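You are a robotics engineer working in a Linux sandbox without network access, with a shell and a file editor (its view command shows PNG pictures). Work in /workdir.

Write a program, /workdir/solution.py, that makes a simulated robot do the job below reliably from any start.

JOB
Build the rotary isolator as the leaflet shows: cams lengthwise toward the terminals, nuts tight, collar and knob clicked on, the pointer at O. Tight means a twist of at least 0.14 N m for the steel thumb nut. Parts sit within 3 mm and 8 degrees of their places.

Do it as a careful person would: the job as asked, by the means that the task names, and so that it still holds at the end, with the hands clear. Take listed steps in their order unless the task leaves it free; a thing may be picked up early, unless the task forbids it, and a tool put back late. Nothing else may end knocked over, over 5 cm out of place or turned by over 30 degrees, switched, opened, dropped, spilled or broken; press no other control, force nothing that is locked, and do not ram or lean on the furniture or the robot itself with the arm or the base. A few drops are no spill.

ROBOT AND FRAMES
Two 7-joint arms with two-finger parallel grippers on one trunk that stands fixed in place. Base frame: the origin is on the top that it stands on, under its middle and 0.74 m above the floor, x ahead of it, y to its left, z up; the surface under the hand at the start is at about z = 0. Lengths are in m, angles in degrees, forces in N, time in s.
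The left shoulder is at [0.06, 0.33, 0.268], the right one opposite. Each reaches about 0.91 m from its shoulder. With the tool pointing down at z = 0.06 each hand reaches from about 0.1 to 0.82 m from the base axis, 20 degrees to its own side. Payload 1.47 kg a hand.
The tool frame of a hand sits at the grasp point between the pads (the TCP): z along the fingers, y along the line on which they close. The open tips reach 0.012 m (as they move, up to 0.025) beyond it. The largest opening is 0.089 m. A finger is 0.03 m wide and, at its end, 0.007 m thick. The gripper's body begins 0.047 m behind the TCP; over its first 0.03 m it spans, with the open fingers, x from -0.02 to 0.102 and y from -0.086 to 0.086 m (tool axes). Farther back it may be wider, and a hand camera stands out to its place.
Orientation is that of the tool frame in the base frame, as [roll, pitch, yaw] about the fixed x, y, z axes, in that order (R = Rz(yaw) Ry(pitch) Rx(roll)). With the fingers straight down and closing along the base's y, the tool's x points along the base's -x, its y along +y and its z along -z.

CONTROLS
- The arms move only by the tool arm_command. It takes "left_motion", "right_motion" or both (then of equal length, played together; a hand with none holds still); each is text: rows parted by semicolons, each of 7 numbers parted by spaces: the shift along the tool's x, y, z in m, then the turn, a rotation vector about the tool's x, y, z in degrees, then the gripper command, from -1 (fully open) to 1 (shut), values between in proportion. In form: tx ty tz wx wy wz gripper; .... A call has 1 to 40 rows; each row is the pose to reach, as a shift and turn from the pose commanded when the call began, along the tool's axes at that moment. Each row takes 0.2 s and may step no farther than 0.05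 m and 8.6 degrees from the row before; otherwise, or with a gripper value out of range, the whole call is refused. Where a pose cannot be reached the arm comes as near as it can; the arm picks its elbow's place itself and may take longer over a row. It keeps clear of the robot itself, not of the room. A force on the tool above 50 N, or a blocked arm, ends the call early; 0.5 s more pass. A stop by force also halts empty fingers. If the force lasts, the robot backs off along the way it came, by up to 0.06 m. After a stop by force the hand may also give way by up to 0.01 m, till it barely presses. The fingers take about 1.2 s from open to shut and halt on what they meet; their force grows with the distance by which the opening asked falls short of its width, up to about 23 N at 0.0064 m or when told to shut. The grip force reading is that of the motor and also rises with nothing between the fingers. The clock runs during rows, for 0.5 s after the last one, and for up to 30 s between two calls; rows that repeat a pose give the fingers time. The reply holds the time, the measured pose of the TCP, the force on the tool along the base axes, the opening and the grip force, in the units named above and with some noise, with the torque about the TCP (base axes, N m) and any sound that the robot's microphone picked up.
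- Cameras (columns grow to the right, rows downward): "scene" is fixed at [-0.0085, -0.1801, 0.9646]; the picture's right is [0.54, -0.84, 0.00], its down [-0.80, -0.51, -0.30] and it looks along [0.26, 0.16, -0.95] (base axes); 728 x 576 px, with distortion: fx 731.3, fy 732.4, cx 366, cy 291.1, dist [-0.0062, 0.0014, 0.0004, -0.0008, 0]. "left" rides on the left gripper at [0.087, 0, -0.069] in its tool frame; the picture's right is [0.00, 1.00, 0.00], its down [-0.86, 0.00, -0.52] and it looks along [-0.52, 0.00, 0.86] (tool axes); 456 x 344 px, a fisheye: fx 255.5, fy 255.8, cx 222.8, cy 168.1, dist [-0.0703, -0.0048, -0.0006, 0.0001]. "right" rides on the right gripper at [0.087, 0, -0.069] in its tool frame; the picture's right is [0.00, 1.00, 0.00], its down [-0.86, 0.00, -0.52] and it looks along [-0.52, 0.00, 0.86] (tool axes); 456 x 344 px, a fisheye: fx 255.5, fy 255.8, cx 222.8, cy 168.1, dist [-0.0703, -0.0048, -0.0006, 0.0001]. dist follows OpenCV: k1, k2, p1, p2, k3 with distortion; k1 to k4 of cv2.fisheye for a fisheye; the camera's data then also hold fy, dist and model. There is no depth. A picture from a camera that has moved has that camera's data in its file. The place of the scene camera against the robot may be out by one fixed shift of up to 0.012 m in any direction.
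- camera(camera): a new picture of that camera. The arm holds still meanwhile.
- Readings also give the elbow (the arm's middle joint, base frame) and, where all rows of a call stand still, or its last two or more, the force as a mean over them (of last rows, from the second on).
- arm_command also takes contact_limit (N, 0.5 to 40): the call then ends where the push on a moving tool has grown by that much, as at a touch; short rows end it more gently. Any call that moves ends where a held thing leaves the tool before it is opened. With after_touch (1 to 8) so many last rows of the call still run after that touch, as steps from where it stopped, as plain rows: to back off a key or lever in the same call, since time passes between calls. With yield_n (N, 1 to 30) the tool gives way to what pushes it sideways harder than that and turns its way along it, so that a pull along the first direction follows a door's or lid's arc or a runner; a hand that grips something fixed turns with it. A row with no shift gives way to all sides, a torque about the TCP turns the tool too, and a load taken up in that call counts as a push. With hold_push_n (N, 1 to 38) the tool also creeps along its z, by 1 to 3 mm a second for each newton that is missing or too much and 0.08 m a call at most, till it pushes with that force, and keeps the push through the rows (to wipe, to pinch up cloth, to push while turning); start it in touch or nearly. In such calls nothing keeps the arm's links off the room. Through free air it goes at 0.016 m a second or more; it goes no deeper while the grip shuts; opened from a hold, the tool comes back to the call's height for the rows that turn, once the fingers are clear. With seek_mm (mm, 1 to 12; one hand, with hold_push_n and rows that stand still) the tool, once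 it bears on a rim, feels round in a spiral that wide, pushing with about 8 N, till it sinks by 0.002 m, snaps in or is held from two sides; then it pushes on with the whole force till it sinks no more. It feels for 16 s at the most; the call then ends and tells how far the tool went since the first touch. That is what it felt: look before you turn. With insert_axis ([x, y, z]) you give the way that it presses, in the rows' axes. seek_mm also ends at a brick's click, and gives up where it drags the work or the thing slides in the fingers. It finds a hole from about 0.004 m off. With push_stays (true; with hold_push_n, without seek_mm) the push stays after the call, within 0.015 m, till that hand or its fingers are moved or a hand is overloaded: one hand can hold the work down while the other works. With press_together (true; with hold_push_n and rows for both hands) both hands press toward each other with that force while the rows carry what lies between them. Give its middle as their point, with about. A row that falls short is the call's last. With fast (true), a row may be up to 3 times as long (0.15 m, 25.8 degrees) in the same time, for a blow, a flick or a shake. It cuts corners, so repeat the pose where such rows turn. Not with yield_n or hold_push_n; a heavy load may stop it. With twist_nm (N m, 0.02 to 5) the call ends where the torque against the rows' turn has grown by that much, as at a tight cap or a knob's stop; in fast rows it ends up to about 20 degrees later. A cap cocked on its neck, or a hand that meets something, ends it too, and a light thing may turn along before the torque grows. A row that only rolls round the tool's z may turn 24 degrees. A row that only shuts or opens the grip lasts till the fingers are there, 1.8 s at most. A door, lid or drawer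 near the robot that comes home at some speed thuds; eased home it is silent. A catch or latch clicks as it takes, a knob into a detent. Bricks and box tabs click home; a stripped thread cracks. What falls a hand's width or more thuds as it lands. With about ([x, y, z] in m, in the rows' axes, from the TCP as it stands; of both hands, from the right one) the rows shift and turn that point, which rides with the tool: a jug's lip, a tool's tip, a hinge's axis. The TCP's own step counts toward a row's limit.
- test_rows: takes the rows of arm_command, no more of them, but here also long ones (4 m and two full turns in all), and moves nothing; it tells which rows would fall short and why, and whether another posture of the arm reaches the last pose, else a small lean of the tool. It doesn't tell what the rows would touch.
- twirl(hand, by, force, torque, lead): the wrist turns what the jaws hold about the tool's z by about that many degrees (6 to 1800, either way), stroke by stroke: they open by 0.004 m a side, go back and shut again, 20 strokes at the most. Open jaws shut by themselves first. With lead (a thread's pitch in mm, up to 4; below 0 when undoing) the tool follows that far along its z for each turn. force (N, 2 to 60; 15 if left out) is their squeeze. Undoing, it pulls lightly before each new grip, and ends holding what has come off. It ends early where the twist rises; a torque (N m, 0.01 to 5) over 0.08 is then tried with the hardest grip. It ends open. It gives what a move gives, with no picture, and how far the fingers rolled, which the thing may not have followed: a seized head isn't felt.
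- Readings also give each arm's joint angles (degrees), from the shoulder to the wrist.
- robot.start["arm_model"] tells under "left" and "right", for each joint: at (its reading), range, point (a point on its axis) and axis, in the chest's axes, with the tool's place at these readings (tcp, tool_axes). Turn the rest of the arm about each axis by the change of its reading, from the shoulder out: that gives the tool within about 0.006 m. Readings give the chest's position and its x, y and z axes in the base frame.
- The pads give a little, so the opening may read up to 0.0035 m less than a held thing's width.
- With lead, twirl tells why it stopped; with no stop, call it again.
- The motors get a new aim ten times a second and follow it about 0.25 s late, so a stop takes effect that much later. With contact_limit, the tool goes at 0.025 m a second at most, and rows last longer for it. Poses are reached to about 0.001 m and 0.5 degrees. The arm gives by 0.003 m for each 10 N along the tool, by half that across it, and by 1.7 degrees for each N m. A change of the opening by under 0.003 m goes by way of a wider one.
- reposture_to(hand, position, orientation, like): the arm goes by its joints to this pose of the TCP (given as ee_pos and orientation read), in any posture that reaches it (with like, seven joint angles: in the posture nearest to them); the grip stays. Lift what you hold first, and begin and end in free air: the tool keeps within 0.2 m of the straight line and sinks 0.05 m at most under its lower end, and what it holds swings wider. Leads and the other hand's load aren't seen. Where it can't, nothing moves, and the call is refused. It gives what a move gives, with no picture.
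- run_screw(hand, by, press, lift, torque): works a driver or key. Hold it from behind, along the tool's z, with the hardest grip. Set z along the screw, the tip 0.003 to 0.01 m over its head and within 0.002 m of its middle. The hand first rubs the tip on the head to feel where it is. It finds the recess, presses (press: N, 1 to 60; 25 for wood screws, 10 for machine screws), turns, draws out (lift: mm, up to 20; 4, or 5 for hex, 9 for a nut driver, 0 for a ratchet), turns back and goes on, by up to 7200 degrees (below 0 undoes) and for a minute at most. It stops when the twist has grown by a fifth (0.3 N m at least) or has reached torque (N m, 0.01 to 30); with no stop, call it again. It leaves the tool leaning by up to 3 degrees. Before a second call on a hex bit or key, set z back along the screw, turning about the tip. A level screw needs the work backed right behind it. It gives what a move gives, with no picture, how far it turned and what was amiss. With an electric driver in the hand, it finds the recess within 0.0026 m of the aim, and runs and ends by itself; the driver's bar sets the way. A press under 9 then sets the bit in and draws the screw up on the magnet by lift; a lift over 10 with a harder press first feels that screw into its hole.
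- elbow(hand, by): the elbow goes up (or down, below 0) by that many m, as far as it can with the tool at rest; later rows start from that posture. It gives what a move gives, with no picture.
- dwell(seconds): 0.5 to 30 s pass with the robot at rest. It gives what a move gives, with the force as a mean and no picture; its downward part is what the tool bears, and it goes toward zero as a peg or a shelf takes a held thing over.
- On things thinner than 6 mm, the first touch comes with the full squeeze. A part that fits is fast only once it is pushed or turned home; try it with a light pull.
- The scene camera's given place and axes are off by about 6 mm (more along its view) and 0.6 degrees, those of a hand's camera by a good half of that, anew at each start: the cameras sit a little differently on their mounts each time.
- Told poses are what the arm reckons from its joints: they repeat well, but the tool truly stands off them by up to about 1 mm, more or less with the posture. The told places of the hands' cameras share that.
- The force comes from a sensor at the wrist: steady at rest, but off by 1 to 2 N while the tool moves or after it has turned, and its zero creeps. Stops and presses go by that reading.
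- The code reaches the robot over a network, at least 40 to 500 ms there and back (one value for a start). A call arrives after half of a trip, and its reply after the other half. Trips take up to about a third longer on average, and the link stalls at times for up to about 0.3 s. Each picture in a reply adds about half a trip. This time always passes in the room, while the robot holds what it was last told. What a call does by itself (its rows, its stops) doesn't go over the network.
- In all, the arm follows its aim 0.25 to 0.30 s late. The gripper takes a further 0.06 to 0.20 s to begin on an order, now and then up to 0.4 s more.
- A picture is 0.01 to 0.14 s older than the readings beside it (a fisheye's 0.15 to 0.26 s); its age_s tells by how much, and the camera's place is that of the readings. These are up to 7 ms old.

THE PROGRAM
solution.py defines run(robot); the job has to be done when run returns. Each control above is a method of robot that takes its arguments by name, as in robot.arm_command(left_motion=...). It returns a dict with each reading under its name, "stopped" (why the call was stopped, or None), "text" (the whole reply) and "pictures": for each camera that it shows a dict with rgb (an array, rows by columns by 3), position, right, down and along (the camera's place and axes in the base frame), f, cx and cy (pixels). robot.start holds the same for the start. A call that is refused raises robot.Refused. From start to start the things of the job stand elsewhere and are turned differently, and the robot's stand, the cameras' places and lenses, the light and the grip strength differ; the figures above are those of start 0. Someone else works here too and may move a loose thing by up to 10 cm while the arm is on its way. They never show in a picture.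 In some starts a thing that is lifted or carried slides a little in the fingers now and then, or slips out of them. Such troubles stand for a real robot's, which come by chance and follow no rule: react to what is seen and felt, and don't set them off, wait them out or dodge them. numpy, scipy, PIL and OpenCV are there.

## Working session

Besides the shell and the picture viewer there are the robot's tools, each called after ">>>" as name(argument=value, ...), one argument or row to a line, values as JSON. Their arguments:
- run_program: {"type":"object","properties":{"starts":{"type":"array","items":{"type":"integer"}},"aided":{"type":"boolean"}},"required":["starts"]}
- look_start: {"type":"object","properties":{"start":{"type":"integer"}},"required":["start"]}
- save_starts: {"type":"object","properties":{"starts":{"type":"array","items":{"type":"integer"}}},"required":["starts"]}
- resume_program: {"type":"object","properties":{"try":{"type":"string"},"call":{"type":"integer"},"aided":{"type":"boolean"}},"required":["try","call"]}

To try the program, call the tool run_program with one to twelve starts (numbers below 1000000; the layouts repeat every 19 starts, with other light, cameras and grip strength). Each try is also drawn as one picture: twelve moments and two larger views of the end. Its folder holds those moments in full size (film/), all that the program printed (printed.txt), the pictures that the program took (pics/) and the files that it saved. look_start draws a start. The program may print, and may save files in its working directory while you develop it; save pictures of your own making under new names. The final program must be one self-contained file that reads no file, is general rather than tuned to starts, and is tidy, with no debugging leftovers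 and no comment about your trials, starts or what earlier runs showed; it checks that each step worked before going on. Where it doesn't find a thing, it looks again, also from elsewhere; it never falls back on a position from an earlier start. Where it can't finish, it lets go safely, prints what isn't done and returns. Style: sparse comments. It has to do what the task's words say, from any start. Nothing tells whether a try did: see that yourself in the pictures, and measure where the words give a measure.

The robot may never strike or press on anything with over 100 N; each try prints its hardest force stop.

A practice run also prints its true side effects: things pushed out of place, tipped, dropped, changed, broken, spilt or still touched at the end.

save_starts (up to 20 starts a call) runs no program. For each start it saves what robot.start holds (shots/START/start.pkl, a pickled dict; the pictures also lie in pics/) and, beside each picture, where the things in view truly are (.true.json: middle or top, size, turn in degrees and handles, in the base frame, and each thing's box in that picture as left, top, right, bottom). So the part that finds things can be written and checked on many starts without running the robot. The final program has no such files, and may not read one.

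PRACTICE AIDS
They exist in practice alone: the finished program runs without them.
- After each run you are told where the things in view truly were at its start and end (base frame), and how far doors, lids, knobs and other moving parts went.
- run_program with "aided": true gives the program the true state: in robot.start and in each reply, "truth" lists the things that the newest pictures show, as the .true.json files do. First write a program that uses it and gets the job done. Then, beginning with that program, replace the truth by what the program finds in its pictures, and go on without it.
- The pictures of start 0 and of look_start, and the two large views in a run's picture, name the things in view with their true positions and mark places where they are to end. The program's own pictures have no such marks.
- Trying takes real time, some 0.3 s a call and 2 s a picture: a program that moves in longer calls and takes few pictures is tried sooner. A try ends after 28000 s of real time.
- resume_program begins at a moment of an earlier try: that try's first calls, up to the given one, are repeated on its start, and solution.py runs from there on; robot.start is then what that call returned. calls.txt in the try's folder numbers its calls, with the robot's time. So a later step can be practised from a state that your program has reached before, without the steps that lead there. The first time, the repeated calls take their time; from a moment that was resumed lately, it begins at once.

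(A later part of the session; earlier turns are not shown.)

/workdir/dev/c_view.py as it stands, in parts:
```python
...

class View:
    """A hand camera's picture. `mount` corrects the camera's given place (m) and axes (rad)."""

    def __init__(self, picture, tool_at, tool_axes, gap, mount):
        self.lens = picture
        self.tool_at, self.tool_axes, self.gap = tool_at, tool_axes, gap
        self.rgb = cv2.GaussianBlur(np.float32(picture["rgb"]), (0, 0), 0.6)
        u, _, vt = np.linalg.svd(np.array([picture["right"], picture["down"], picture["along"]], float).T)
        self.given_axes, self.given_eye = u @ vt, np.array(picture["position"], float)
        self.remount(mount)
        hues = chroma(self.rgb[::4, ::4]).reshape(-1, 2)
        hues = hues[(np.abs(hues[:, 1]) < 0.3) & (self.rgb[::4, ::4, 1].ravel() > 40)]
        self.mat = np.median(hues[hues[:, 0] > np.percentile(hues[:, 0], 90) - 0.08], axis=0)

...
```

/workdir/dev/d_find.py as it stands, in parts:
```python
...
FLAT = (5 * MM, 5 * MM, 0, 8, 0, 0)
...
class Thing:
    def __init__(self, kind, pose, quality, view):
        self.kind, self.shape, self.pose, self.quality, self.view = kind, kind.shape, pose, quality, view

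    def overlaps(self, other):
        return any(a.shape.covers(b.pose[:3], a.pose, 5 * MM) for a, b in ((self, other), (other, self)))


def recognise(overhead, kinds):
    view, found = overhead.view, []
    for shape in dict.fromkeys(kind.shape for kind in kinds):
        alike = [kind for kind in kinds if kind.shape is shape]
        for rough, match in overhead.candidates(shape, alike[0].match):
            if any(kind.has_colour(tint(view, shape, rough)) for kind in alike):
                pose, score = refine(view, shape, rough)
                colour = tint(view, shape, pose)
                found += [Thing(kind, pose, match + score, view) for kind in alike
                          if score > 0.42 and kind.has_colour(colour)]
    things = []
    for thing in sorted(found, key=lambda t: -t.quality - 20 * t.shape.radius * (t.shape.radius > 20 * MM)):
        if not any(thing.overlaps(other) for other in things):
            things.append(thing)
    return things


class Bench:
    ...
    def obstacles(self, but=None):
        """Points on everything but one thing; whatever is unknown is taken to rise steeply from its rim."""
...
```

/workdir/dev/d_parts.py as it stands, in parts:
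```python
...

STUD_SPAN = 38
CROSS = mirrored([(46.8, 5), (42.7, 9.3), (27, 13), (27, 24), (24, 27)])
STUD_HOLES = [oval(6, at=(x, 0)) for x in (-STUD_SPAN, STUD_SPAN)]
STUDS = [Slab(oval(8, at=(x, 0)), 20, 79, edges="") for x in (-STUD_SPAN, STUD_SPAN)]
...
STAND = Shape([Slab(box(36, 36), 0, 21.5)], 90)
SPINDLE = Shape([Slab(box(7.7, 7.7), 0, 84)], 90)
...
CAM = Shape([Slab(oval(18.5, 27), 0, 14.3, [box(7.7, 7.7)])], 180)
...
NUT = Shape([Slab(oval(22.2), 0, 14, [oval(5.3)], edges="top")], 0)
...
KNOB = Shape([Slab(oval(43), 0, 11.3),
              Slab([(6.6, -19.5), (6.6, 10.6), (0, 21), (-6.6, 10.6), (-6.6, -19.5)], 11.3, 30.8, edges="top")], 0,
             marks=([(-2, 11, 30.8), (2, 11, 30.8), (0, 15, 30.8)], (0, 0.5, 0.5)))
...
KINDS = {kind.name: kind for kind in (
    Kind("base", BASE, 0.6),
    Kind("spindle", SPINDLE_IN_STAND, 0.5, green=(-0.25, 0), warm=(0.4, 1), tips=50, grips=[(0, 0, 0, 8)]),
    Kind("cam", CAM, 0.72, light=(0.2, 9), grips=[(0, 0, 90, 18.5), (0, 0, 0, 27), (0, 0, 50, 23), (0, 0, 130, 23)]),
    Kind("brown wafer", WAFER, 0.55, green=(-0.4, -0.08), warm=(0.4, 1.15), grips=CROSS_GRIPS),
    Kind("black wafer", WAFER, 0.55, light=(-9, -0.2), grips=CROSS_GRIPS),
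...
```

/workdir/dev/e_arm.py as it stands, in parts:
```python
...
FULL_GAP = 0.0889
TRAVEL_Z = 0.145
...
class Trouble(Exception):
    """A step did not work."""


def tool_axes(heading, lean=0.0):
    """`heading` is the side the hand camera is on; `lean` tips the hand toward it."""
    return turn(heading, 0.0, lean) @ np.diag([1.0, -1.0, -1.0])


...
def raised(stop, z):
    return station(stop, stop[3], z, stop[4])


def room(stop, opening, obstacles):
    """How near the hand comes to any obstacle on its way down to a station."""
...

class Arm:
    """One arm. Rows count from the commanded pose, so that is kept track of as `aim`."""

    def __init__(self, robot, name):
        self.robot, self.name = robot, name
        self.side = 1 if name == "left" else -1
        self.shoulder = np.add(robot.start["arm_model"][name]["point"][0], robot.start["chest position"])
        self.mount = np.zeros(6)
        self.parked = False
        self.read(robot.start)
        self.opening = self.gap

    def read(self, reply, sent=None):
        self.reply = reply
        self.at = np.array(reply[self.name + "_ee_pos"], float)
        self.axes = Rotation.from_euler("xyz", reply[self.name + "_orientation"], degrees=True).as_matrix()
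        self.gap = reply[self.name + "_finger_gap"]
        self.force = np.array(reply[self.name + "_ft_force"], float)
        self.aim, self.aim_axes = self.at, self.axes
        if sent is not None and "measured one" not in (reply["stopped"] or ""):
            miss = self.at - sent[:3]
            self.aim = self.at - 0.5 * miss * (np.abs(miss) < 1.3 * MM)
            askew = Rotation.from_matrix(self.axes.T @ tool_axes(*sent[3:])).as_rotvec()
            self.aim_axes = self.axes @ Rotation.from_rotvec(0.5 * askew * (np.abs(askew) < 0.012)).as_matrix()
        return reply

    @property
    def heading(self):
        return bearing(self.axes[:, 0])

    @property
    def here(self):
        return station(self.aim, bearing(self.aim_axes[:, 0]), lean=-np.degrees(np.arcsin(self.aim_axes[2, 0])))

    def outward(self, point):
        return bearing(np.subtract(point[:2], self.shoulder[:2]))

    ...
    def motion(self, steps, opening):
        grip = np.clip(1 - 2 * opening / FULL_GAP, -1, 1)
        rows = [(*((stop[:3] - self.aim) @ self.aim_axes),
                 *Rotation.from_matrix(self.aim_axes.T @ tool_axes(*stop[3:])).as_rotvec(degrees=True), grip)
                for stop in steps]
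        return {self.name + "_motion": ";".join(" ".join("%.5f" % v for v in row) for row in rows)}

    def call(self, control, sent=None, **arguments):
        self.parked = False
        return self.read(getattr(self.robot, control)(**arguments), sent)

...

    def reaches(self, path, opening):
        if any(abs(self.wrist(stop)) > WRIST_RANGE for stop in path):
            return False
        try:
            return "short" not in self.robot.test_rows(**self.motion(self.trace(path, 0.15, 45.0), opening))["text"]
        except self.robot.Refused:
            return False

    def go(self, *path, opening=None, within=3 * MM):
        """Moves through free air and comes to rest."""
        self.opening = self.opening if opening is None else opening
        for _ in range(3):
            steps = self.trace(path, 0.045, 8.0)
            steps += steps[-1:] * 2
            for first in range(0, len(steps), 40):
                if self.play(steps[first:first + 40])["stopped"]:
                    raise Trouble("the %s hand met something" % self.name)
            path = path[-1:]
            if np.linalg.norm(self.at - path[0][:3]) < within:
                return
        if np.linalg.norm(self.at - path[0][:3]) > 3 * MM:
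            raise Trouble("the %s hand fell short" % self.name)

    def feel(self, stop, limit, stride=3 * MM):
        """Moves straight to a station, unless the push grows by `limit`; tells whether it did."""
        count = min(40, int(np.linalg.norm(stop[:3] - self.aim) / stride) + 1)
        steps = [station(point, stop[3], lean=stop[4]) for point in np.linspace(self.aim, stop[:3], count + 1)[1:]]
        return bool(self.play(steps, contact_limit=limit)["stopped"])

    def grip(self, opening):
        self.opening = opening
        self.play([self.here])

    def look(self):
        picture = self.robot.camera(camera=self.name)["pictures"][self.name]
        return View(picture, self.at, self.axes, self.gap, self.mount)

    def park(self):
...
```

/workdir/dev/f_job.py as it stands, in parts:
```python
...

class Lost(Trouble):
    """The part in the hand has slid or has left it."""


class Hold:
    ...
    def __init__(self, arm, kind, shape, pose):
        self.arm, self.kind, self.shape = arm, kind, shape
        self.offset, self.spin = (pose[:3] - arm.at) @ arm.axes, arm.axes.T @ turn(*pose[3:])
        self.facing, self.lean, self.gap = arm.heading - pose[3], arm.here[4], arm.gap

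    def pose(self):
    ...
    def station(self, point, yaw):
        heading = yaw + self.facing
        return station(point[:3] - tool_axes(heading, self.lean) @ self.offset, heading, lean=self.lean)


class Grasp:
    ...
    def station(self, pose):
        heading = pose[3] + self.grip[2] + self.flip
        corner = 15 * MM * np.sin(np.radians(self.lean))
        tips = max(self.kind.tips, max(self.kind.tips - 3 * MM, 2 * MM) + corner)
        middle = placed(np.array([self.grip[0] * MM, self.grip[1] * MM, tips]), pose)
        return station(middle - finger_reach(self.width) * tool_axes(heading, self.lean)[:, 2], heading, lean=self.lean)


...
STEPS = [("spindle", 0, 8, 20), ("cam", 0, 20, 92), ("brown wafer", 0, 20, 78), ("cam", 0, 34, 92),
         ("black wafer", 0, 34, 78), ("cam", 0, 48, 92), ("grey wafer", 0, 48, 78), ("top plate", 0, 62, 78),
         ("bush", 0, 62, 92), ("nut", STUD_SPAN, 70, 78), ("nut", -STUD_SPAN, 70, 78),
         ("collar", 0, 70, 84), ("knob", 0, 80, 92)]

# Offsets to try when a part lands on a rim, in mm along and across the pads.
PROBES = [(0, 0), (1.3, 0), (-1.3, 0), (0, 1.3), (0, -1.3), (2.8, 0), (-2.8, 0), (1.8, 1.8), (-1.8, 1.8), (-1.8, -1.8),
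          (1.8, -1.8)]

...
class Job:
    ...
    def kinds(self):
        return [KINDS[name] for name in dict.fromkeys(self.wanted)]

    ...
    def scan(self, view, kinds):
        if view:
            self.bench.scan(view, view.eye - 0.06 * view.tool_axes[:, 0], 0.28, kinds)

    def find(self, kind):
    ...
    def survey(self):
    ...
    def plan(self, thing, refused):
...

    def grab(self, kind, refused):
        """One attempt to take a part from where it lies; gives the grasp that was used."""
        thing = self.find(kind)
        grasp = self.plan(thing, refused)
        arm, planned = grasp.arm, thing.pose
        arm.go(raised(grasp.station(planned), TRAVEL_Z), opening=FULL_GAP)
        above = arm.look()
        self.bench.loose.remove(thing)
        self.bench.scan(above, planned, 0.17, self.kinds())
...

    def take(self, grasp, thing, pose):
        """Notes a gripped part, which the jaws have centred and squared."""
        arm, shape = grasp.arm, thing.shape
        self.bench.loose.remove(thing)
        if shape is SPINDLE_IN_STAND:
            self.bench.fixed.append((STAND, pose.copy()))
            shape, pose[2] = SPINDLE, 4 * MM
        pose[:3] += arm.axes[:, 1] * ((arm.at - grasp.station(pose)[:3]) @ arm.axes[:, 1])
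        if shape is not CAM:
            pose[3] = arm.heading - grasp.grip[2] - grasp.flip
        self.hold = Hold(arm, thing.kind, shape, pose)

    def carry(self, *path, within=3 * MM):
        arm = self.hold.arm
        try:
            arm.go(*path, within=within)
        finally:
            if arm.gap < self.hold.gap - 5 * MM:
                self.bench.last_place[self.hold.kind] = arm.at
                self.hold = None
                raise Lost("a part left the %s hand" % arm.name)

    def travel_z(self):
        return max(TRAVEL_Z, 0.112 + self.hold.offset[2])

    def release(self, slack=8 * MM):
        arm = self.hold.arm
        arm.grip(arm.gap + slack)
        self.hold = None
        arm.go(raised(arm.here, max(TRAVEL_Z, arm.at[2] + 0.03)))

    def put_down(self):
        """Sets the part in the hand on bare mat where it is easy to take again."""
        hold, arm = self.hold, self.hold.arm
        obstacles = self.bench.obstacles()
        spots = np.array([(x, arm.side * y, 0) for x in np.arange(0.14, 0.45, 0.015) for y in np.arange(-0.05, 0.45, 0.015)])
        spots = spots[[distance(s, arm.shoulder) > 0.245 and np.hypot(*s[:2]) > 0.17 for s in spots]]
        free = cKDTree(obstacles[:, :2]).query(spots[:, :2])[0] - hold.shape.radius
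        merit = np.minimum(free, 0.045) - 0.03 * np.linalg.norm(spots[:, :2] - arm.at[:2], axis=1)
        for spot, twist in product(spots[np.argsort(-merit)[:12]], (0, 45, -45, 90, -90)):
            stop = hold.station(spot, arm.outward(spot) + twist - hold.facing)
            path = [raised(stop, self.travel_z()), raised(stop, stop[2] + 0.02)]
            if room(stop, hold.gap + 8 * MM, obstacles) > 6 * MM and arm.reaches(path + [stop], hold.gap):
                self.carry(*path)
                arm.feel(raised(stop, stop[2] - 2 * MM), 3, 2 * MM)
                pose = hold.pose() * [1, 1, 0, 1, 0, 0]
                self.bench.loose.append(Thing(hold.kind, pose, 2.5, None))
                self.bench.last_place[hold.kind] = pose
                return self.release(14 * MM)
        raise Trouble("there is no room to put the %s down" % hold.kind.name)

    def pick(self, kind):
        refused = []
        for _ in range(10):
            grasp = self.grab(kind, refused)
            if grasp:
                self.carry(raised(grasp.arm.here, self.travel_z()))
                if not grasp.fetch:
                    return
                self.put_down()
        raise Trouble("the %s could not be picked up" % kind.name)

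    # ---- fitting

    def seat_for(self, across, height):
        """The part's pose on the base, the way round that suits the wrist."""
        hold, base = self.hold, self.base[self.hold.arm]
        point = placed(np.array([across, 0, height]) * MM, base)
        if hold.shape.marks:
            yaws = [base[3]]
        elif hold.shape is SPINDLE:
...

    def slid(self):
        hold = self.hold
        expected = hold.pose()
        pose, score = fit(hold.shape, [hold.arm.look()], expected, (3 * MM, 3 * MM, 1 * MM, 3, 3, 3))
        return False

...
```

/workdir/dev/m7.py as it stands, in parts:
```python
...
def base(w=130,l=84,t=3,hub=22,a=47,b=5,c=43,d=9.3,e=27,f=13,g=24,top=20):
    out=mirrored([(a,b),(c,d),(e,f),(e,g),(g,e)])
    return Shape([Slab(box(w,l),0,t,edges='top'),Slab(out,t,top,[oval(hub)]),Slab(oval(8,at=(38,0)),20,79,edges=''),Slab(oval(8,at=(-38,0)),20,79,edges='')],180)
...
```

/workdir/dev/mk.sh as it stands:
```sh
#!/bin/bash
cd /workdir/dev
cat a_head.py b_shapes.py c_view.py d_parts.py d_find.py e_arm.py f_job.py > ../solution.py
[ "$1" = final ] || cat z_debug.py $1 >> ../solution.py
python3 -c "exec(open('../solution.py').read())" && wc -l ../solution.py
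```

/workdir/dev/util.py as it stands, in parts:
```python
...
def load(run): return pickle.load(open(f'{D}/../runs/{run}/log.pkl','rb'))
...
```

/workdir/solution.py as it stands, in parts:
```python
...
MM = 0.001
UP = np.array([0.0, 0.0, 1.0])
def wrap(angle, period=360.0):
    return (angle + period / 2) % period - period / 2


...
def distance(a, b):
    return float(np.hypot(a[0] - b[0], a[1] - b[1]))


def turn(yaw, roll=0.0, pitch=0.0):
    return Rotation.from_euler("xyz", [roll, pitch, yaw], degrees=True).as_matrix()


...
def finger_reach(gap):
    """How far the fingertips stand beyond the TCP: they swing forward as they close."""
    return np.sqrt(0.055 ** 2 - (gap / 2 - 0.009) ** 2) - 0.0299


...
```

```bash
cd /workdir/dev; python3 - <<'E'
s=open('c_view.py').read()
s=s.replace('''class View:
    """A hand camera's picture. `mount` corrects the camera's given place (m) and axes (rad)."""
''','''def camera_pose(picture):
    u, _, vt = np.linalg.svd(np.array([picture["right"], picture["down"], picture["along"]], float).T)
    return np.array(picture["position"], float), u @ vt


class View:
    """A hand camera's picture. `mount` corrects the camera's given place (m) and axes (rad)."""
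''')
s=s.replace('''        u, _, vt = np.linalg.svd(np.array([picture["right"], picture["down"], picture["along"]], float).T)
        self.given_axes, self.given_eye = u @ vt, np.array(picture["position"], float)
''','''        self.given_eye, self.given_axes = camera_pose(picture)
''')
open('c_view.py','w').write(s)

s=open('e_arm.py').read()
a=s.index('class Arm:'); b=s.index('    @property\n    def heading')
s=s[:a]+'''class Arm:
    """One arm. Rows count from the commanded pose, so that is kept track of as `aim`."""

    def __init__(self, robot, name):
        self.robot, self.name = robot, name
        self.side = 1 if name == "left" else -1
        self.shoulder = np.add(robot.start["arm_model"][name]["point"][0], robot.start["chest position"])
        self.mount = np.zeros(6)
        self.parked = False
        self.sounds = []
        self.read(robot.start)
        self.opening = self.gap
        eye, axes = camera_pose(robot.start["pictures"][name])
        self.lens_offset, self.lens_axes = (eye - self.at) @ self.axes, self.axes.T @ axes

    def read(self, reply):
        self.reply = reply
        self.at = np.array(reply[self.name + "_ee_pos"], float)
        self.axes = Rotation.from_euler("xyz", reply[self.name + "_orientation"], degrees=True).as_matrix()
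        self.gap = reply[self.name + "_finger_gap"]
        self.force = np.array(reply[self.name + "_ft_force"], float)
        self.aim, self.aim_axes = self.at, self.axes
        self.sounds += [line for line in reply["text"].splitlines() if line.startswith("heard")]
        return reply

'''+s[b:]
a=s.index('    def call(self'); b=s.index('    def reaches(')
s=s[:a]+'''    def call(self, control, **arguments):
        self.parked = False
        return self.read(getattr(self.robot, control)(**arguments))

    def play(self, steps, correct=0.0, **options):
        """Runs rows and tells why they stopped. The next rows make up for `correct` of a small miss."""
        stopped = self.call("arm_command", **self.motion(steps, self.opening), **options)["stopped"]
        if not stopped or "row's line" in stopped:
            miss = self.at - steps[-1][:3]
            kept = (np.abs(miss) < 1.5 * MM) | (np.abs(self.force) > 4)
            kept[2] &= not stopped
            self.aim = self.at - (1 - correct) * miss * kept
            askew = Rotation.from_matrix(self.axes.T @ tool_axes(*steps[-1][3:])).as_rotvec()
            askew *= (1 - correct) * (np.abs(askew) < 0.015)
            self.aim_axes = self.axes @ Rotation.from_rotvec(askew).as_matrix()
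        return stopped

'''+s[b:]
s=s.replace('''                if self.play(steps[first:first + 40])["stopped"]:
                    raise Trouble("the %s hand met something" % self.name)''','''                if self.play(steps[first:first + 40], correct=0.5):
                    raise Halted("the %s hand was stopped on its way" % self.name)''')
s=s.replace('raise Trouble("the %s hand fell short" % self.name)','raise Halted("the %s hand fell short" % self.name)')
s=s.replace('return bool(self.play(steps, contact_limit=limit)["stopped"])','return bool(self.play(steps, contact_limit=limit))')
s=s.replace('''        return View(picture, self.at, self.axes, self.gap, self.mount)
''','''        eye, axes = camera_pose(picture)
        self.axes = axes @ self.lens_axes.T
        self.at = eye - self.axes @ self.lens_offset
        return View(picture, self.at, self.axes, self.gap, self.mount)
''')
s=s.replace('''    """A step did not work."""
''','''    """A step did not work."""


class Halted(Trouble):
    """A move through free air did not arrive."""
''')
open('e_arm.py','w').write(s)

s=open('f_job.py').read()
s=s.replace('''class Lost(Trouble):
    """The part in the hand has slid or has left it."""
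''','''class Again(Trouble):
    """The part has to be taken afresh."""
''')
s=s.replace('''        self.facing, self.lean, self.gap = arm.heading - pose[3], arm.here[4], arm.gap
''','''        self.facing, self.gap = arm.heading - pose[3], arm.gap
        self.lean = np.degrees(np.arctan2(-self.spin[0, 2], -self.spin[2, 2]))
''')
s=s.replace('''("collar", 0, 70, 84), ("knob", 0, 80, 92)]''','''("collar", 0, 70, 92), ("knob", 0, 81.3, 92)]''')
s=s.replace('''PROBES = [(0, 0), (1.3, 0), (-1.3, 0), (0, 1.3), (0, -1.3), (2.8, 0), (-2.8, 0), (1.8, 1.8), (-1.8, 1.8), (-1.8, -1.8),
          (1.8, -1.8)]''','''PROBES = [(0, 0), (1.2, 0), (-1.2, 0), (0, 1.2), (0, -1.2), (1.4, 1.4), (-1.4, 1.4), (-1.4, -1.4), (1.4, -1.4),
          (2.7, 0), (-2.7, 0)]

THREAD_START, THREAD_PITCH = 75.8 * MM, 1 * MM
TIGHT, FINAL_TWIST = 0.16, 0.21  # N m''')
a=s.index('    def grab(self'); b=s.index('    def take(self')
s=s[:a]+'''    def confirm(self, thing, view):
        """Finds a thing again from above, as it may have been moved; None unless it lies as it did."""
        self.bench.loose.remove(thing)
        self.bench.scan(view, thing.pose, 0.17, self.kinds())
        if not any(thing.overlaps(other) for other in self.bench.loose):
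            pose, score = fit(thing.shape, [view], thing.pose, FLAT)
            if score > 0.6:
                self.bench.loose.append(Thing(thing.kind, pose, thing.quality))
        period = 360 if thing.shape.marks else thing.shape.period
        for new in self.bench.loose:
            turned = wrap(new.pose[3] - thing.pose[3], period) if period else 0
            if new.kind is thing.kind and distance(new.pose, thing.pose) < 15 * MM and abs(turned) < 12:
                new.pose[3] = thing.pose[3] + turned
                return new
        return None

    def grab(self, thing, grasp):
        """One attempt to take a part from where it lies; tells whether the hand has it."""
        arm = grasp.arm
        arm.go(raised(grasp.station(thing.pose), TRAVEL_Z), opening=FULL_GAP)
        above = arm.look()
        thing = self.confirm(thing, above)
        if thing is None or not arm.reaches([grasp.station(thing.pose)], grasp.opening):
            return False
        arm.go(raised(grasp.station(thing.pose), thing.shape.height + 0.034), opening=max(grasp.opening, 0.06))
        close = arm.look()
        pose, score = fit(thing.shape, [close], thing.pose, FLAT)
        if score < 0.4 or distance(pose, thing.pose) > 4 * MM:
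            self.bench.loose.remove(thing)
            return False
        pose = fit(thing.shape, [above, close], pose, (2 * MM, 2 * MM, 0.5 * MM, 3, 0, 0), (2, 1.5))[0]
        pose[2] = 0
        stop = grasp.station(pose)
        arm.go(raised(stop, thing.shape.height + 0.029), opening=grasp.opening)
        if arm.feel(stop, 5, 4 * MM) or np.linalg.norm(arm.at - stop[:3]) > 2.5 * MM:
            return False
        arm.grip(0)
        if abs(arm.gap - grasp.width) > (5 if grasp.fetch else 2.5) * MM:
            arm.grip(grasp.opening)
            return False
        self.take(grasp, thing, pose)
        return True

'''+s[b:]
a=s.index('    def carry(self'); b=s.index('    def travel_z')
s=s[:a]+'''    def check_grip(self):
        hold, arm = self.hold, self.hold.arm
        if arm.gap < hold.gap - 4 * MM:
            self.bench.last_place[hold.kind] = hold.pose()
            self.hold = None
            arm.rise()
            raise Again("the %s slipped out of the fingers" % hold.kind.name)

    def carry(self, *path, within=3 * MM):
        try:
            self.hold.arm.go(*path, within=within)
        except Halted:
            self.hold.arm.grip(0)
            self.check_grip()
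            raise
        self.check_grip()

'''+s[b:]
s=s.replace('''        arm.go(raised(arm.here, max(TRAVEL_Z, arm.at[2] + 0.03)))
''','''        arm.rise(max(TRAVEL_Z, arm.at[2] + 0.03))
''')
s=s.replace("Thing(hold.kind, pose, 2.5, None)","Thing(hold.kind, pose, 2.5)")
s=s.replace("arm.feel(raised(stop, stop[2] - 2 * MM), 3, 2 * MM)\n","arm.feel(raised(stop, stop[2] - 2 * MM), 3, 2 * MM)\n                self.check_grip()\n")
a=s.index('    def pick(self'); b=s.index('    # ---- fitting')
s=s[:a]+'''    def put_back_spindle(self):
        hold = self.hold
        stand = next(pose for shape, pose in self.bench.fixed if shape is STAND)
        stop = hold.station(stand[:3] + SPINDLE_FOOT * UP, stand[3] + 90 * round(wrap(hold.pose()[3] - stand[3]) / 90))
        self.carry(raised(stop, self.travel_z()), raised(stop, stop[2] + STAND.height), within=0.7 * MM)
        self.work_down(stop)
        self.bench.fixed = [entry for entry in self.bench.fixed if entry[0] is not STAND]
        self.bench.loose.append(Thing(hold.kind, stand, 2.5))
        self.release()

    def let_go(self):
        """Puts away whatever is in the hand."""
        if self.hold:
            self.carry(raised(self.hold.arm.here, self.travel_z()))
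            self.put_back_spindle() if self.hold.shape is SPINDLE else self.put_down()

    def pick(self, kind):
        refused = []
        for _ in range(12):
            thing = self.find(kind)
            grasp = self.plan(thing, refused)
            attempt = (grasp.arm, grasp.station(thing.pose))
            try:
                held = self.grab(thing, grasp)
            except Halted:
                held = False
            if not held:
                refused.append(attempt)
                grasp.arm.rise()
            elif grasp.fetch:
                self.let_go()
            else:
                return self.carry(raised(grasp.arm.here, self.travel_z()))
        raise Trouble("the %s could not be picked up" % kind.name)

'''+s[b:]
s=s.replace("shape, pose[2] = SPINDLE, 4 * MM","shape, pose[2] = SPINDLE, SPINDLE_FOOT")
a=s.index('    def slid(self')
s=s[:a]+'''    def check_hold(self):
        """Looks at the part in the hand; one that has slid is taken afresh."""
        hold, arm = self.hold, self.hold.arm
        view = arm.look()
        expected = hold.pose()
        pose, score = fit(hold.shape, [view], expected, (3 * MM, 3 * MM, 2 * MM, 3, 5, 5))
        if score < 0.4 or np.linalg.norm(pose[:3] - expected[:3]) > 2 * MM or np.abs(pose - expected)[4:].max() > 4:
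            raise Again("the %s slid in the fingers" % hold.kind.name)

    def work_down(self, stop, slack=2.5 * MM, force=8):
        """Lowers the part to a station; where it lands on a rim, it is lifted and tried a little to one side."""
        arm = self.hold.arm
        centre, probe, level, probes = stop, stop, np.inf, []
        arm.feel(stop, 0.75 * min(force, 8), 2 * MM)
        while True:
            self.check_grip()
            if arm.at[2] < stop[2] + slack:
                return probe
            if arm.at[2] < level - 2 * MM:
                centre, level, probes = probe, arm.at[2], list(PROBES)
            if not probes:
                raise Again("the %s did not go on" % self.hold.kind.name)
            probe = centre + [*(turn(stop[3]) @ [*probes.pop(0), 0] * MM), 0, 0]
            arm.play([raised(arm.here, arm.at[2] + 2.5 * MM), raised(probe, arm.at[2] + 2.5 * MM)])
            arm.feel(probe, force, 1 * MM)

    def click(self, stop):
        arm = self.hold.arm
        arm.sounds.clear()
        stop = self.work_down(stop, force=16)
        for force in (8, 16, 24):
            arm.feel(raised(stop, arm.at[2] - 10 * MM), force, 1 * MM)
            if arm.sounds:
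                return
        seated = arm.at[2]
        arm.feel(raised(stop, seated + 5 * MM), 3, 0.5 * MM)
        if arm.at[2] > seated + 2.5 * MM:
            raise Again("the %s did not click on" % self.hold.kind.name)

    def screw(self, stop, height):
        """Starts a nut on its stud and runs it down till it is tight."""
        arm = self.hold.arm
        self.work_down(raised(stop, stop[2] + THREAD_START - height - 1.5 * MM), slack=2.7 * MM, force=5)
        self.hold = None
        for twist in (TIGHT,) * 5 + (0.145,):
            turns = np.clip((arm.at[2] - stop[2]) / THREAD_PITCH + 0.7, 0.5, 5)
            reply = arm.call("twirl", hand=arm.name, by=360 * turns, lead=THREAD_PITCH / MM, torque=twist)
            if "rose to the torque" in (reply["stopped"] or ""):
                arm.call("twirl", hand=arm.name, by=60, lead=THREAD_PITCH / MM, torque=FINAL_TWIST)
                return
        raise Trouble("a nut did not come tight")

    def insert(self, seat, entry):
        hold, arm = self.hold, self.hold.arm
        stop = hold.station(seat, seat[3])
        self.carry(raised(stop, self.travel_z()))
        self.check_hold()
        self.carry(raised(stop, stop[2] + entry - seat[2] + 4 * MM), within=0.7 * MM)
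        if hold.shape is NUT:
            self.screw(stop, seat[2])
        elif hold.shape.marks:
            self.click(stop)
        else:
            # Lower than this, the fingers' links would come down on the studs.
            lowest = 0.031 + finger_reach(hold.gap) if hold.shape is CAM else 0
            self.work_down(raised(stop, max(stop[2] + 0.5 * MM, lowest)))
        self.release(arm, 6 * MM)

    def is_seated(self, arm, shape, seat):
        for twist in (0, 60, -60):
            if twist:
                stop = station(seat, arm.outward(seat) + twist, TRAVEL_Z + 0.015)
                arm.go(stop, opening=FULL_GAP)
            pose, score = fit(shape, [arm.look()], seat, (1 * MM, 1 * MM, 3 * MM, 3, 0, 0), others=self.bench.fixed)
            if score > (0.42 if shape is KNOB else 0.5) and np.linalg.norm(pose[:3] - seat[:3]) < 3 * MM:
                return True
        return False

    def fit_part(self, name, across, height, entry):
        for _ in range(8):
            try:
                self.let_go()
                self.pick(KINDS[name])
                arm, shape, seat = self.hold.arm, self.hold.shape, self.seat_for(across, height)
                self.insert(seat, entry * MM)
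            except Again as setback:
                print("Trying again: %s." % setback)
                continue
            if not self.is_seated(arm, shape, seat):
                raise Trouble("the %s is not seen in its place" % name)
            self.bench.fixed.append((shape, seat))
            return
        raise Trouble("the %s could not be fitted" % name)

    def build(self):
        self.survey()
        for step in STEPS[-len(self.wanted):]:
            self.fit_part(*step)
            self.wanted.pop(0)

    def clear_hands(self):
        for action in (self.let_go, *(arm.rise for arm in self.arms), *(arm.park for arm in self.arms)):
            try:
                action()
            except (Trouble, self.robot.Refused) as trouble:
                print("While clearing the hands: %s." % trouble)


def run(robot):
    job = Job(robot)
    try:
        job.build()
        print("The isolator is built.")
    except (Trouble, robot.Refused) as trouble:
        print("Stopped: %s. Not done: %s." % (trouble, ", ".join(job.wanted)))
    job.clear_hands()
'''
s=s.replace('''    def release(self, slack=8 * MM):
        arm = self.hold.arm
''','''    def release(self, arm, slack):
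''')
s=s.replace("return self.release(14 * MM)","return self.release(arm, 14 * MM)").replace("        self.release()\n","        self.release(hold.arm, 8 * MM)\n")
open('f_job.py','w').write(s)

s=open('e_arm.py').read()
s=s.replace('''    def grip(self, opening):''','''    def rise(self, z=TRAVEL_Z):
        if self.at[2] < z - 3 * MM:
            self.go(raised(self.here, z), within=10 * MM)

    def grip(self, opening):''')
s=s.replace("        if np.linalg.norm(self.at - path[0][:3]) > 3 * MM:","        if np.linalg.norm(self.at - path[0][:3]) > max(within, 3 * MM):")
open('e_arm.py','w').write(s)

s=open('d_parts.py').read()
s=s.replace("STUD_SPAN = 38\n","STUD_SPAN = 38\nSPINDLE_FOOT = 4 * MM\n")
open('d_parts.py','w').write(s)
s=open('d_find.py').read()
s=s.replace('''    def __init__(self, kind, pose, quality, view):
        self.kind, self.shape, self.pose, self.quality, self.view = kind, kind.shape, pose, quality, view''','''    def __init__(self, kind, pose, quality):
        self.kind, self.shape, self.pose, self.quality = kind, kind.shape, pose, quality''')
s=s.replace("Thing(kind, pose, match + score, view)","Thing(kind, pose, match + score)")
open('d_find.py','w').write(s)
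E
cat > z_debug.py <<'E'


# ======== development instrumentation
import pickle as _pk, traceback as _tb, sys as _sys, time as _time
np.set_printoptions(suppress=True, precision=1, linewidth=200)
LOG, SNAPS, OUT = [], [], []
ST = dict(n=0, t=0.0, truth=None, job=None, tag='', n0=0)
_print = print
def P(*a): OUT.append(' '.join(map(str, ('[%d %.0f]' % (ST['n'] + ST['n0'], ST['t']), *a))))
def print(*a): P('PRINT', *a); _print(*a)
class Spy:
    def __init__(self, robot): self._r = robot; self.start = robot.start; self.Refused = robot.Refused
    def __getattr__(self, name):
        def f(**k):
            try: r = getattr(self._r, name)(**k)
            except self._r.Refused as e:
                P('REFUSED', name, str(e)[:200]); raise
            finally: ST['n'] += 1
            ST['t'] = r.get('time_s', ST['t'])
            if r.get('truth'): ST['truth'] = r['truth']
            if name != 'test_rows':
                extra = [l for l in r['text'].split('\n') if l.strip() and not any(l.startswith(p) for p in ('time_s', 'left_', 'right_', 'chest', 'stopped')) and 'joints allow' not in l]
                opts = {a: round(float(b), 3) for a, b in k.items() if a in ('contact_limit', 'by', 'torque')}
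                if name != 'camera' and (extra or r.get('stopped') or name == 'twirl'):
                    h = k.get('hand') or ('left' if 'left_motion' in k else 'right')
                    hold = ST['job'].hold if ST['job'] else None
                    P(name[:5], opts, 'at', np.array(r[h + '_ee_pos']) * 1000, ('part z %.1f' % (1000 * (r[h + '_ee_pos'][2] - hold.offset[2])) if hold else ''), 'F', r[h + '_ft_force'], 'gap', r[h + '_finger_gap'], '|', (r.get('stopped') or '-').replace('the force on the tool changed by as much as was asked', 'TOUCH').replace('the commanded pose now lies on the row\'s line, as far along as the tool got', 'line').replace('the twist at the wrist rose to the torque asked for', 'TORQUE'), '|', ' / '.join(extra)[:300])
            return r
        return f
_look0 = Arm.look
def _look(self):
    v = _look0(self)
    j = ST['job']; h = j.hold
    LOG.append(dict(tag=_sys._getframe(1).f_code.co_name, step=len(STEPS) - len(j.wanted), arm=self.name, pic=v.lens, at=self.at, axes=self.axes, gap=self.gap, mount=self.mount.copy(), truth=ST['truth'], t=ST['t'], n=ST['n'] + ST['n0'],
                    hold=h.pose() if h else None, base=j.base.get(self)))
    return v
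Arm.look = _look
def _true(name, pose):
    T = [t for t in ST['truth'] or [] if name.split()[0] in t['name'] and name.split()[-1] in t['name']]
    if not T: return ''
    t = min(T, key=lambda t: distance(t['centre'], pose))
    return 'truth %s z%s yaw %s tilt %s' % (np.array(t['centre'][:2]) * 1000, t.get('foot_top_z'), t.get('yaw'), t.get('tilt'))
def _wrap(cls, name, after=None, before=None):
    f = getattr(cls, name)
    def g(self, *a, **k):
        if before: before(self, *a, **k)
        r = f(self, *a, **k)
        if after: after(self, r, *a, **k)
        return r
    setattr(cls, name, g)
def _pp(p): return '%s %s' % (np.array(p[:3]) * 1000, np.array(p[3:]).round(1))
def _shape_name(shape): return next(n for n, v in globals().items() if v is shape)
def _snap(s, *a):
    b = s.bench
    SNAPS.append(_pk.dumps(dict(n=ST['n'] + ST['n0'], wanted=list(s.wanted), base={a.name: p for a, p in s.base.items()},
        arms={a.name: {k: v for k, v in vars(a).items() if k != 'robot' and k != 'reply'} for a in s.arms}, replies={a.name: {k: v for k, v in a.reply.items() if k not in ('pictures', 'truth')} for a in s.arms},
        loose=[(t.kind.name, t.pose, t.quality) for t in b.loose], fixed=[(_shape_name(sh), p) for sh, p in b.fixed],
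        last={k.name: p for k, p in b.last_place.items()}, bare=np.packbits(b.bare))))
    P('======== step', len(STEPS) - len(s.wanted), a[0])
_wrap(Job, 'fit_part', None, _snap)
_wrap(Job, 'calibrate', lambda s, r, arm, rough: P('base', arm.name, _pp(r), 'mount', arm.mount * 1000))
_wrap(Job, 'survey', lambda s, r: P('loose', '; '.join('%s %.0f,%.0f,%.0f q%.2f' % (t.kind.name, *(t.pose[:2] * 1000), t.pose[3], t.quality) for t in s.bench.loose)))
_wrap(Job, 'plan', lambda s, g, t, ref: P('plan', t.kind.name, g.arm.name, g.grip, 'lean', g.lean, _pp(g.station(t.pose)), 'room %.0f' % (1000 * room(g.station(t.pose), g.opening, s.bench.obstacles(but=t))), 'FETCH' * g.fetch))
_wrap(Job, 'grab', lambda s, g, t, gr: g or P('GRAB FAILED', t.kind.name, 'z %.0f' % (1000 * gr.arm.at[2]), _pp(t.pose), _true(t.kind.name, t.pose)))
_wrap(Job, 'take', lambda s, r, g, t, p: P('take', t.kind.name, _pp(p), 'gap', g.arm.gap, 'offset', s.hold.offset * 1000, _true(t.kind.name, p)))
_wrap(Job, 'view_from', None, lambda s, arm, l: len(s.base) > 1 and P('SEARCH', arm.name, l))
_wrap(Job, 'release', None, lambda s, arm, *a: s.hold and P('release', s.hold.kind.name, _pp(s.hold.pose()), 'F', arm.force))
_wrap(Halted, '__init__', None, lambda s, *a: P('HALTED', a))
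_fit = fit
def fit(shape, views, pose, *a, **k):
    r = _fit(shape, views, pose, *a, **k)
    who = _sys._getframe(1).f_code.co_name
    if who in ('check_hold', 'is_seated', 'calibrate', 'confirm'):
        j = ST['job']
        P('fit', who, 'd', _pp(r[0] - pose), 'score %.2f' % r[1], ('expected ' + _pp(pose) + _true(j.wanted[0], pose)) if who != 'calibrate' else '')
    return r
_init = Job.__init__
def _job_init(self, robot): ST['job'] = self; self.hold = None; _init(self, robot)
Job.__init__ = _job_init
_run = run
def run(robot):
    t0 = _time.time()
    try: _run(Spy(robot))
    except Exception: print(_tb.format_exc())
    finally:
        P('end; real %.0f s, %d pictures' % (_time.time() - t0, len(LOG)))
        _pk.dump(LOG, open('log.pkl', 'wb')); _pk.dump(SNAPS, open('snaps.pkl', 'wb')); open('out.txt', 'w').write('\n'.join(OUT) + '\n')
E
cat > mkresume.py <<'E'
"""usage: mkresume.py RUN STEP [extra.py] -> solution.py that resumes RUN at STEP; prints the call number"""
import sys, pickle, base64, zlib, subprocess
run, step = sys.argv[1], int(sys.argv[2])
raw = [s for s in pickle.load(open(f'/workdir/runs/{run}/snaps.pkl', 'rb')) if 13 - len(pickle.loads(s)['wanted']) == step][0]
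open('/workdir/dev/_resume.py', 'w').write('''
import base64 as _b, zlib as _z
_S = _pk.loads(_z.decompress(_b.b64decode(%r)))
ST['n0'] = _S['n']
def _ai(self, robot, name): vars(self).update(_S['arms'][name]); self.robot = robot; self.reply = _S['replies'][name]
Arm.__init__ = _ai
def _survey(s):
    b = s.bench; s.wanted = _S['wanted']; s.base = {a: _S['base'][a.name] for a in s.arms}
    b.loose = [Thing(KINDS[k], p, q) for k, p, q in _S['loose']]; b.fixed = [(globals()[n], p) for n, p in _S['fixed']]
    b.last_place = {KINDS[k]: p for k, p in _S['last'].items()}; b.bare = np.unpackbits(_S['bare'])[:b.bare.size].reshape(b.bare.shape) > 0
Job.survey = _survey
''' % base64.b64encode(zlib.compress(raw)) + (open(sys.argv[3]).read() if len(sys.argv) > 3 else ''))
subprocess.run(['/workdir/dev/mk.sh', '_resume.py']); print('call', pickle.loads(raw)['n'])
E
./mk.sh; python3 -m pyflakes ../solution.py 2>&1 | head; python3 -c "
import pickle; s=pickle.load(open('/workdir/shots/0/start.pkl','rb')); print(s.keys(), s['pictures'].keys()); print(s['text'][:200])"
```

```text
1192 ../solution.py
python3.13: No module named pyflakes
dict_keys(['stopped', 'text', 'time_s', 'left_ee_pos', 'left_orientation', 'left_ft_force', 'left_torque', 'left_finger_gap', 'left_finger_force', 'left_joint angles', 'left_elbow', 'right_ee_pos', 'right_orientation', 'right_ft_force', 'right_torque', 'right_finger_gap', 'right_finger_force', 'right_joint angles', 'right_elbow', 'chest position', 'chest axes', 'pictures', 'arm_model']) dict_keys(['scene', 'right', 'left'])
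time_s: 0.0
left_ee_pos: [0.3889, 0.0475, 0.3137]
left_orientation: [-180.0, 0.0, -179.9]
left_ft_force: [0.0, 0.0, 0.0]
left_torque: [0.0, 0.0, 0.0]
left_finger_gap: 0.0889
left_finger_force: 0.0
lef
```

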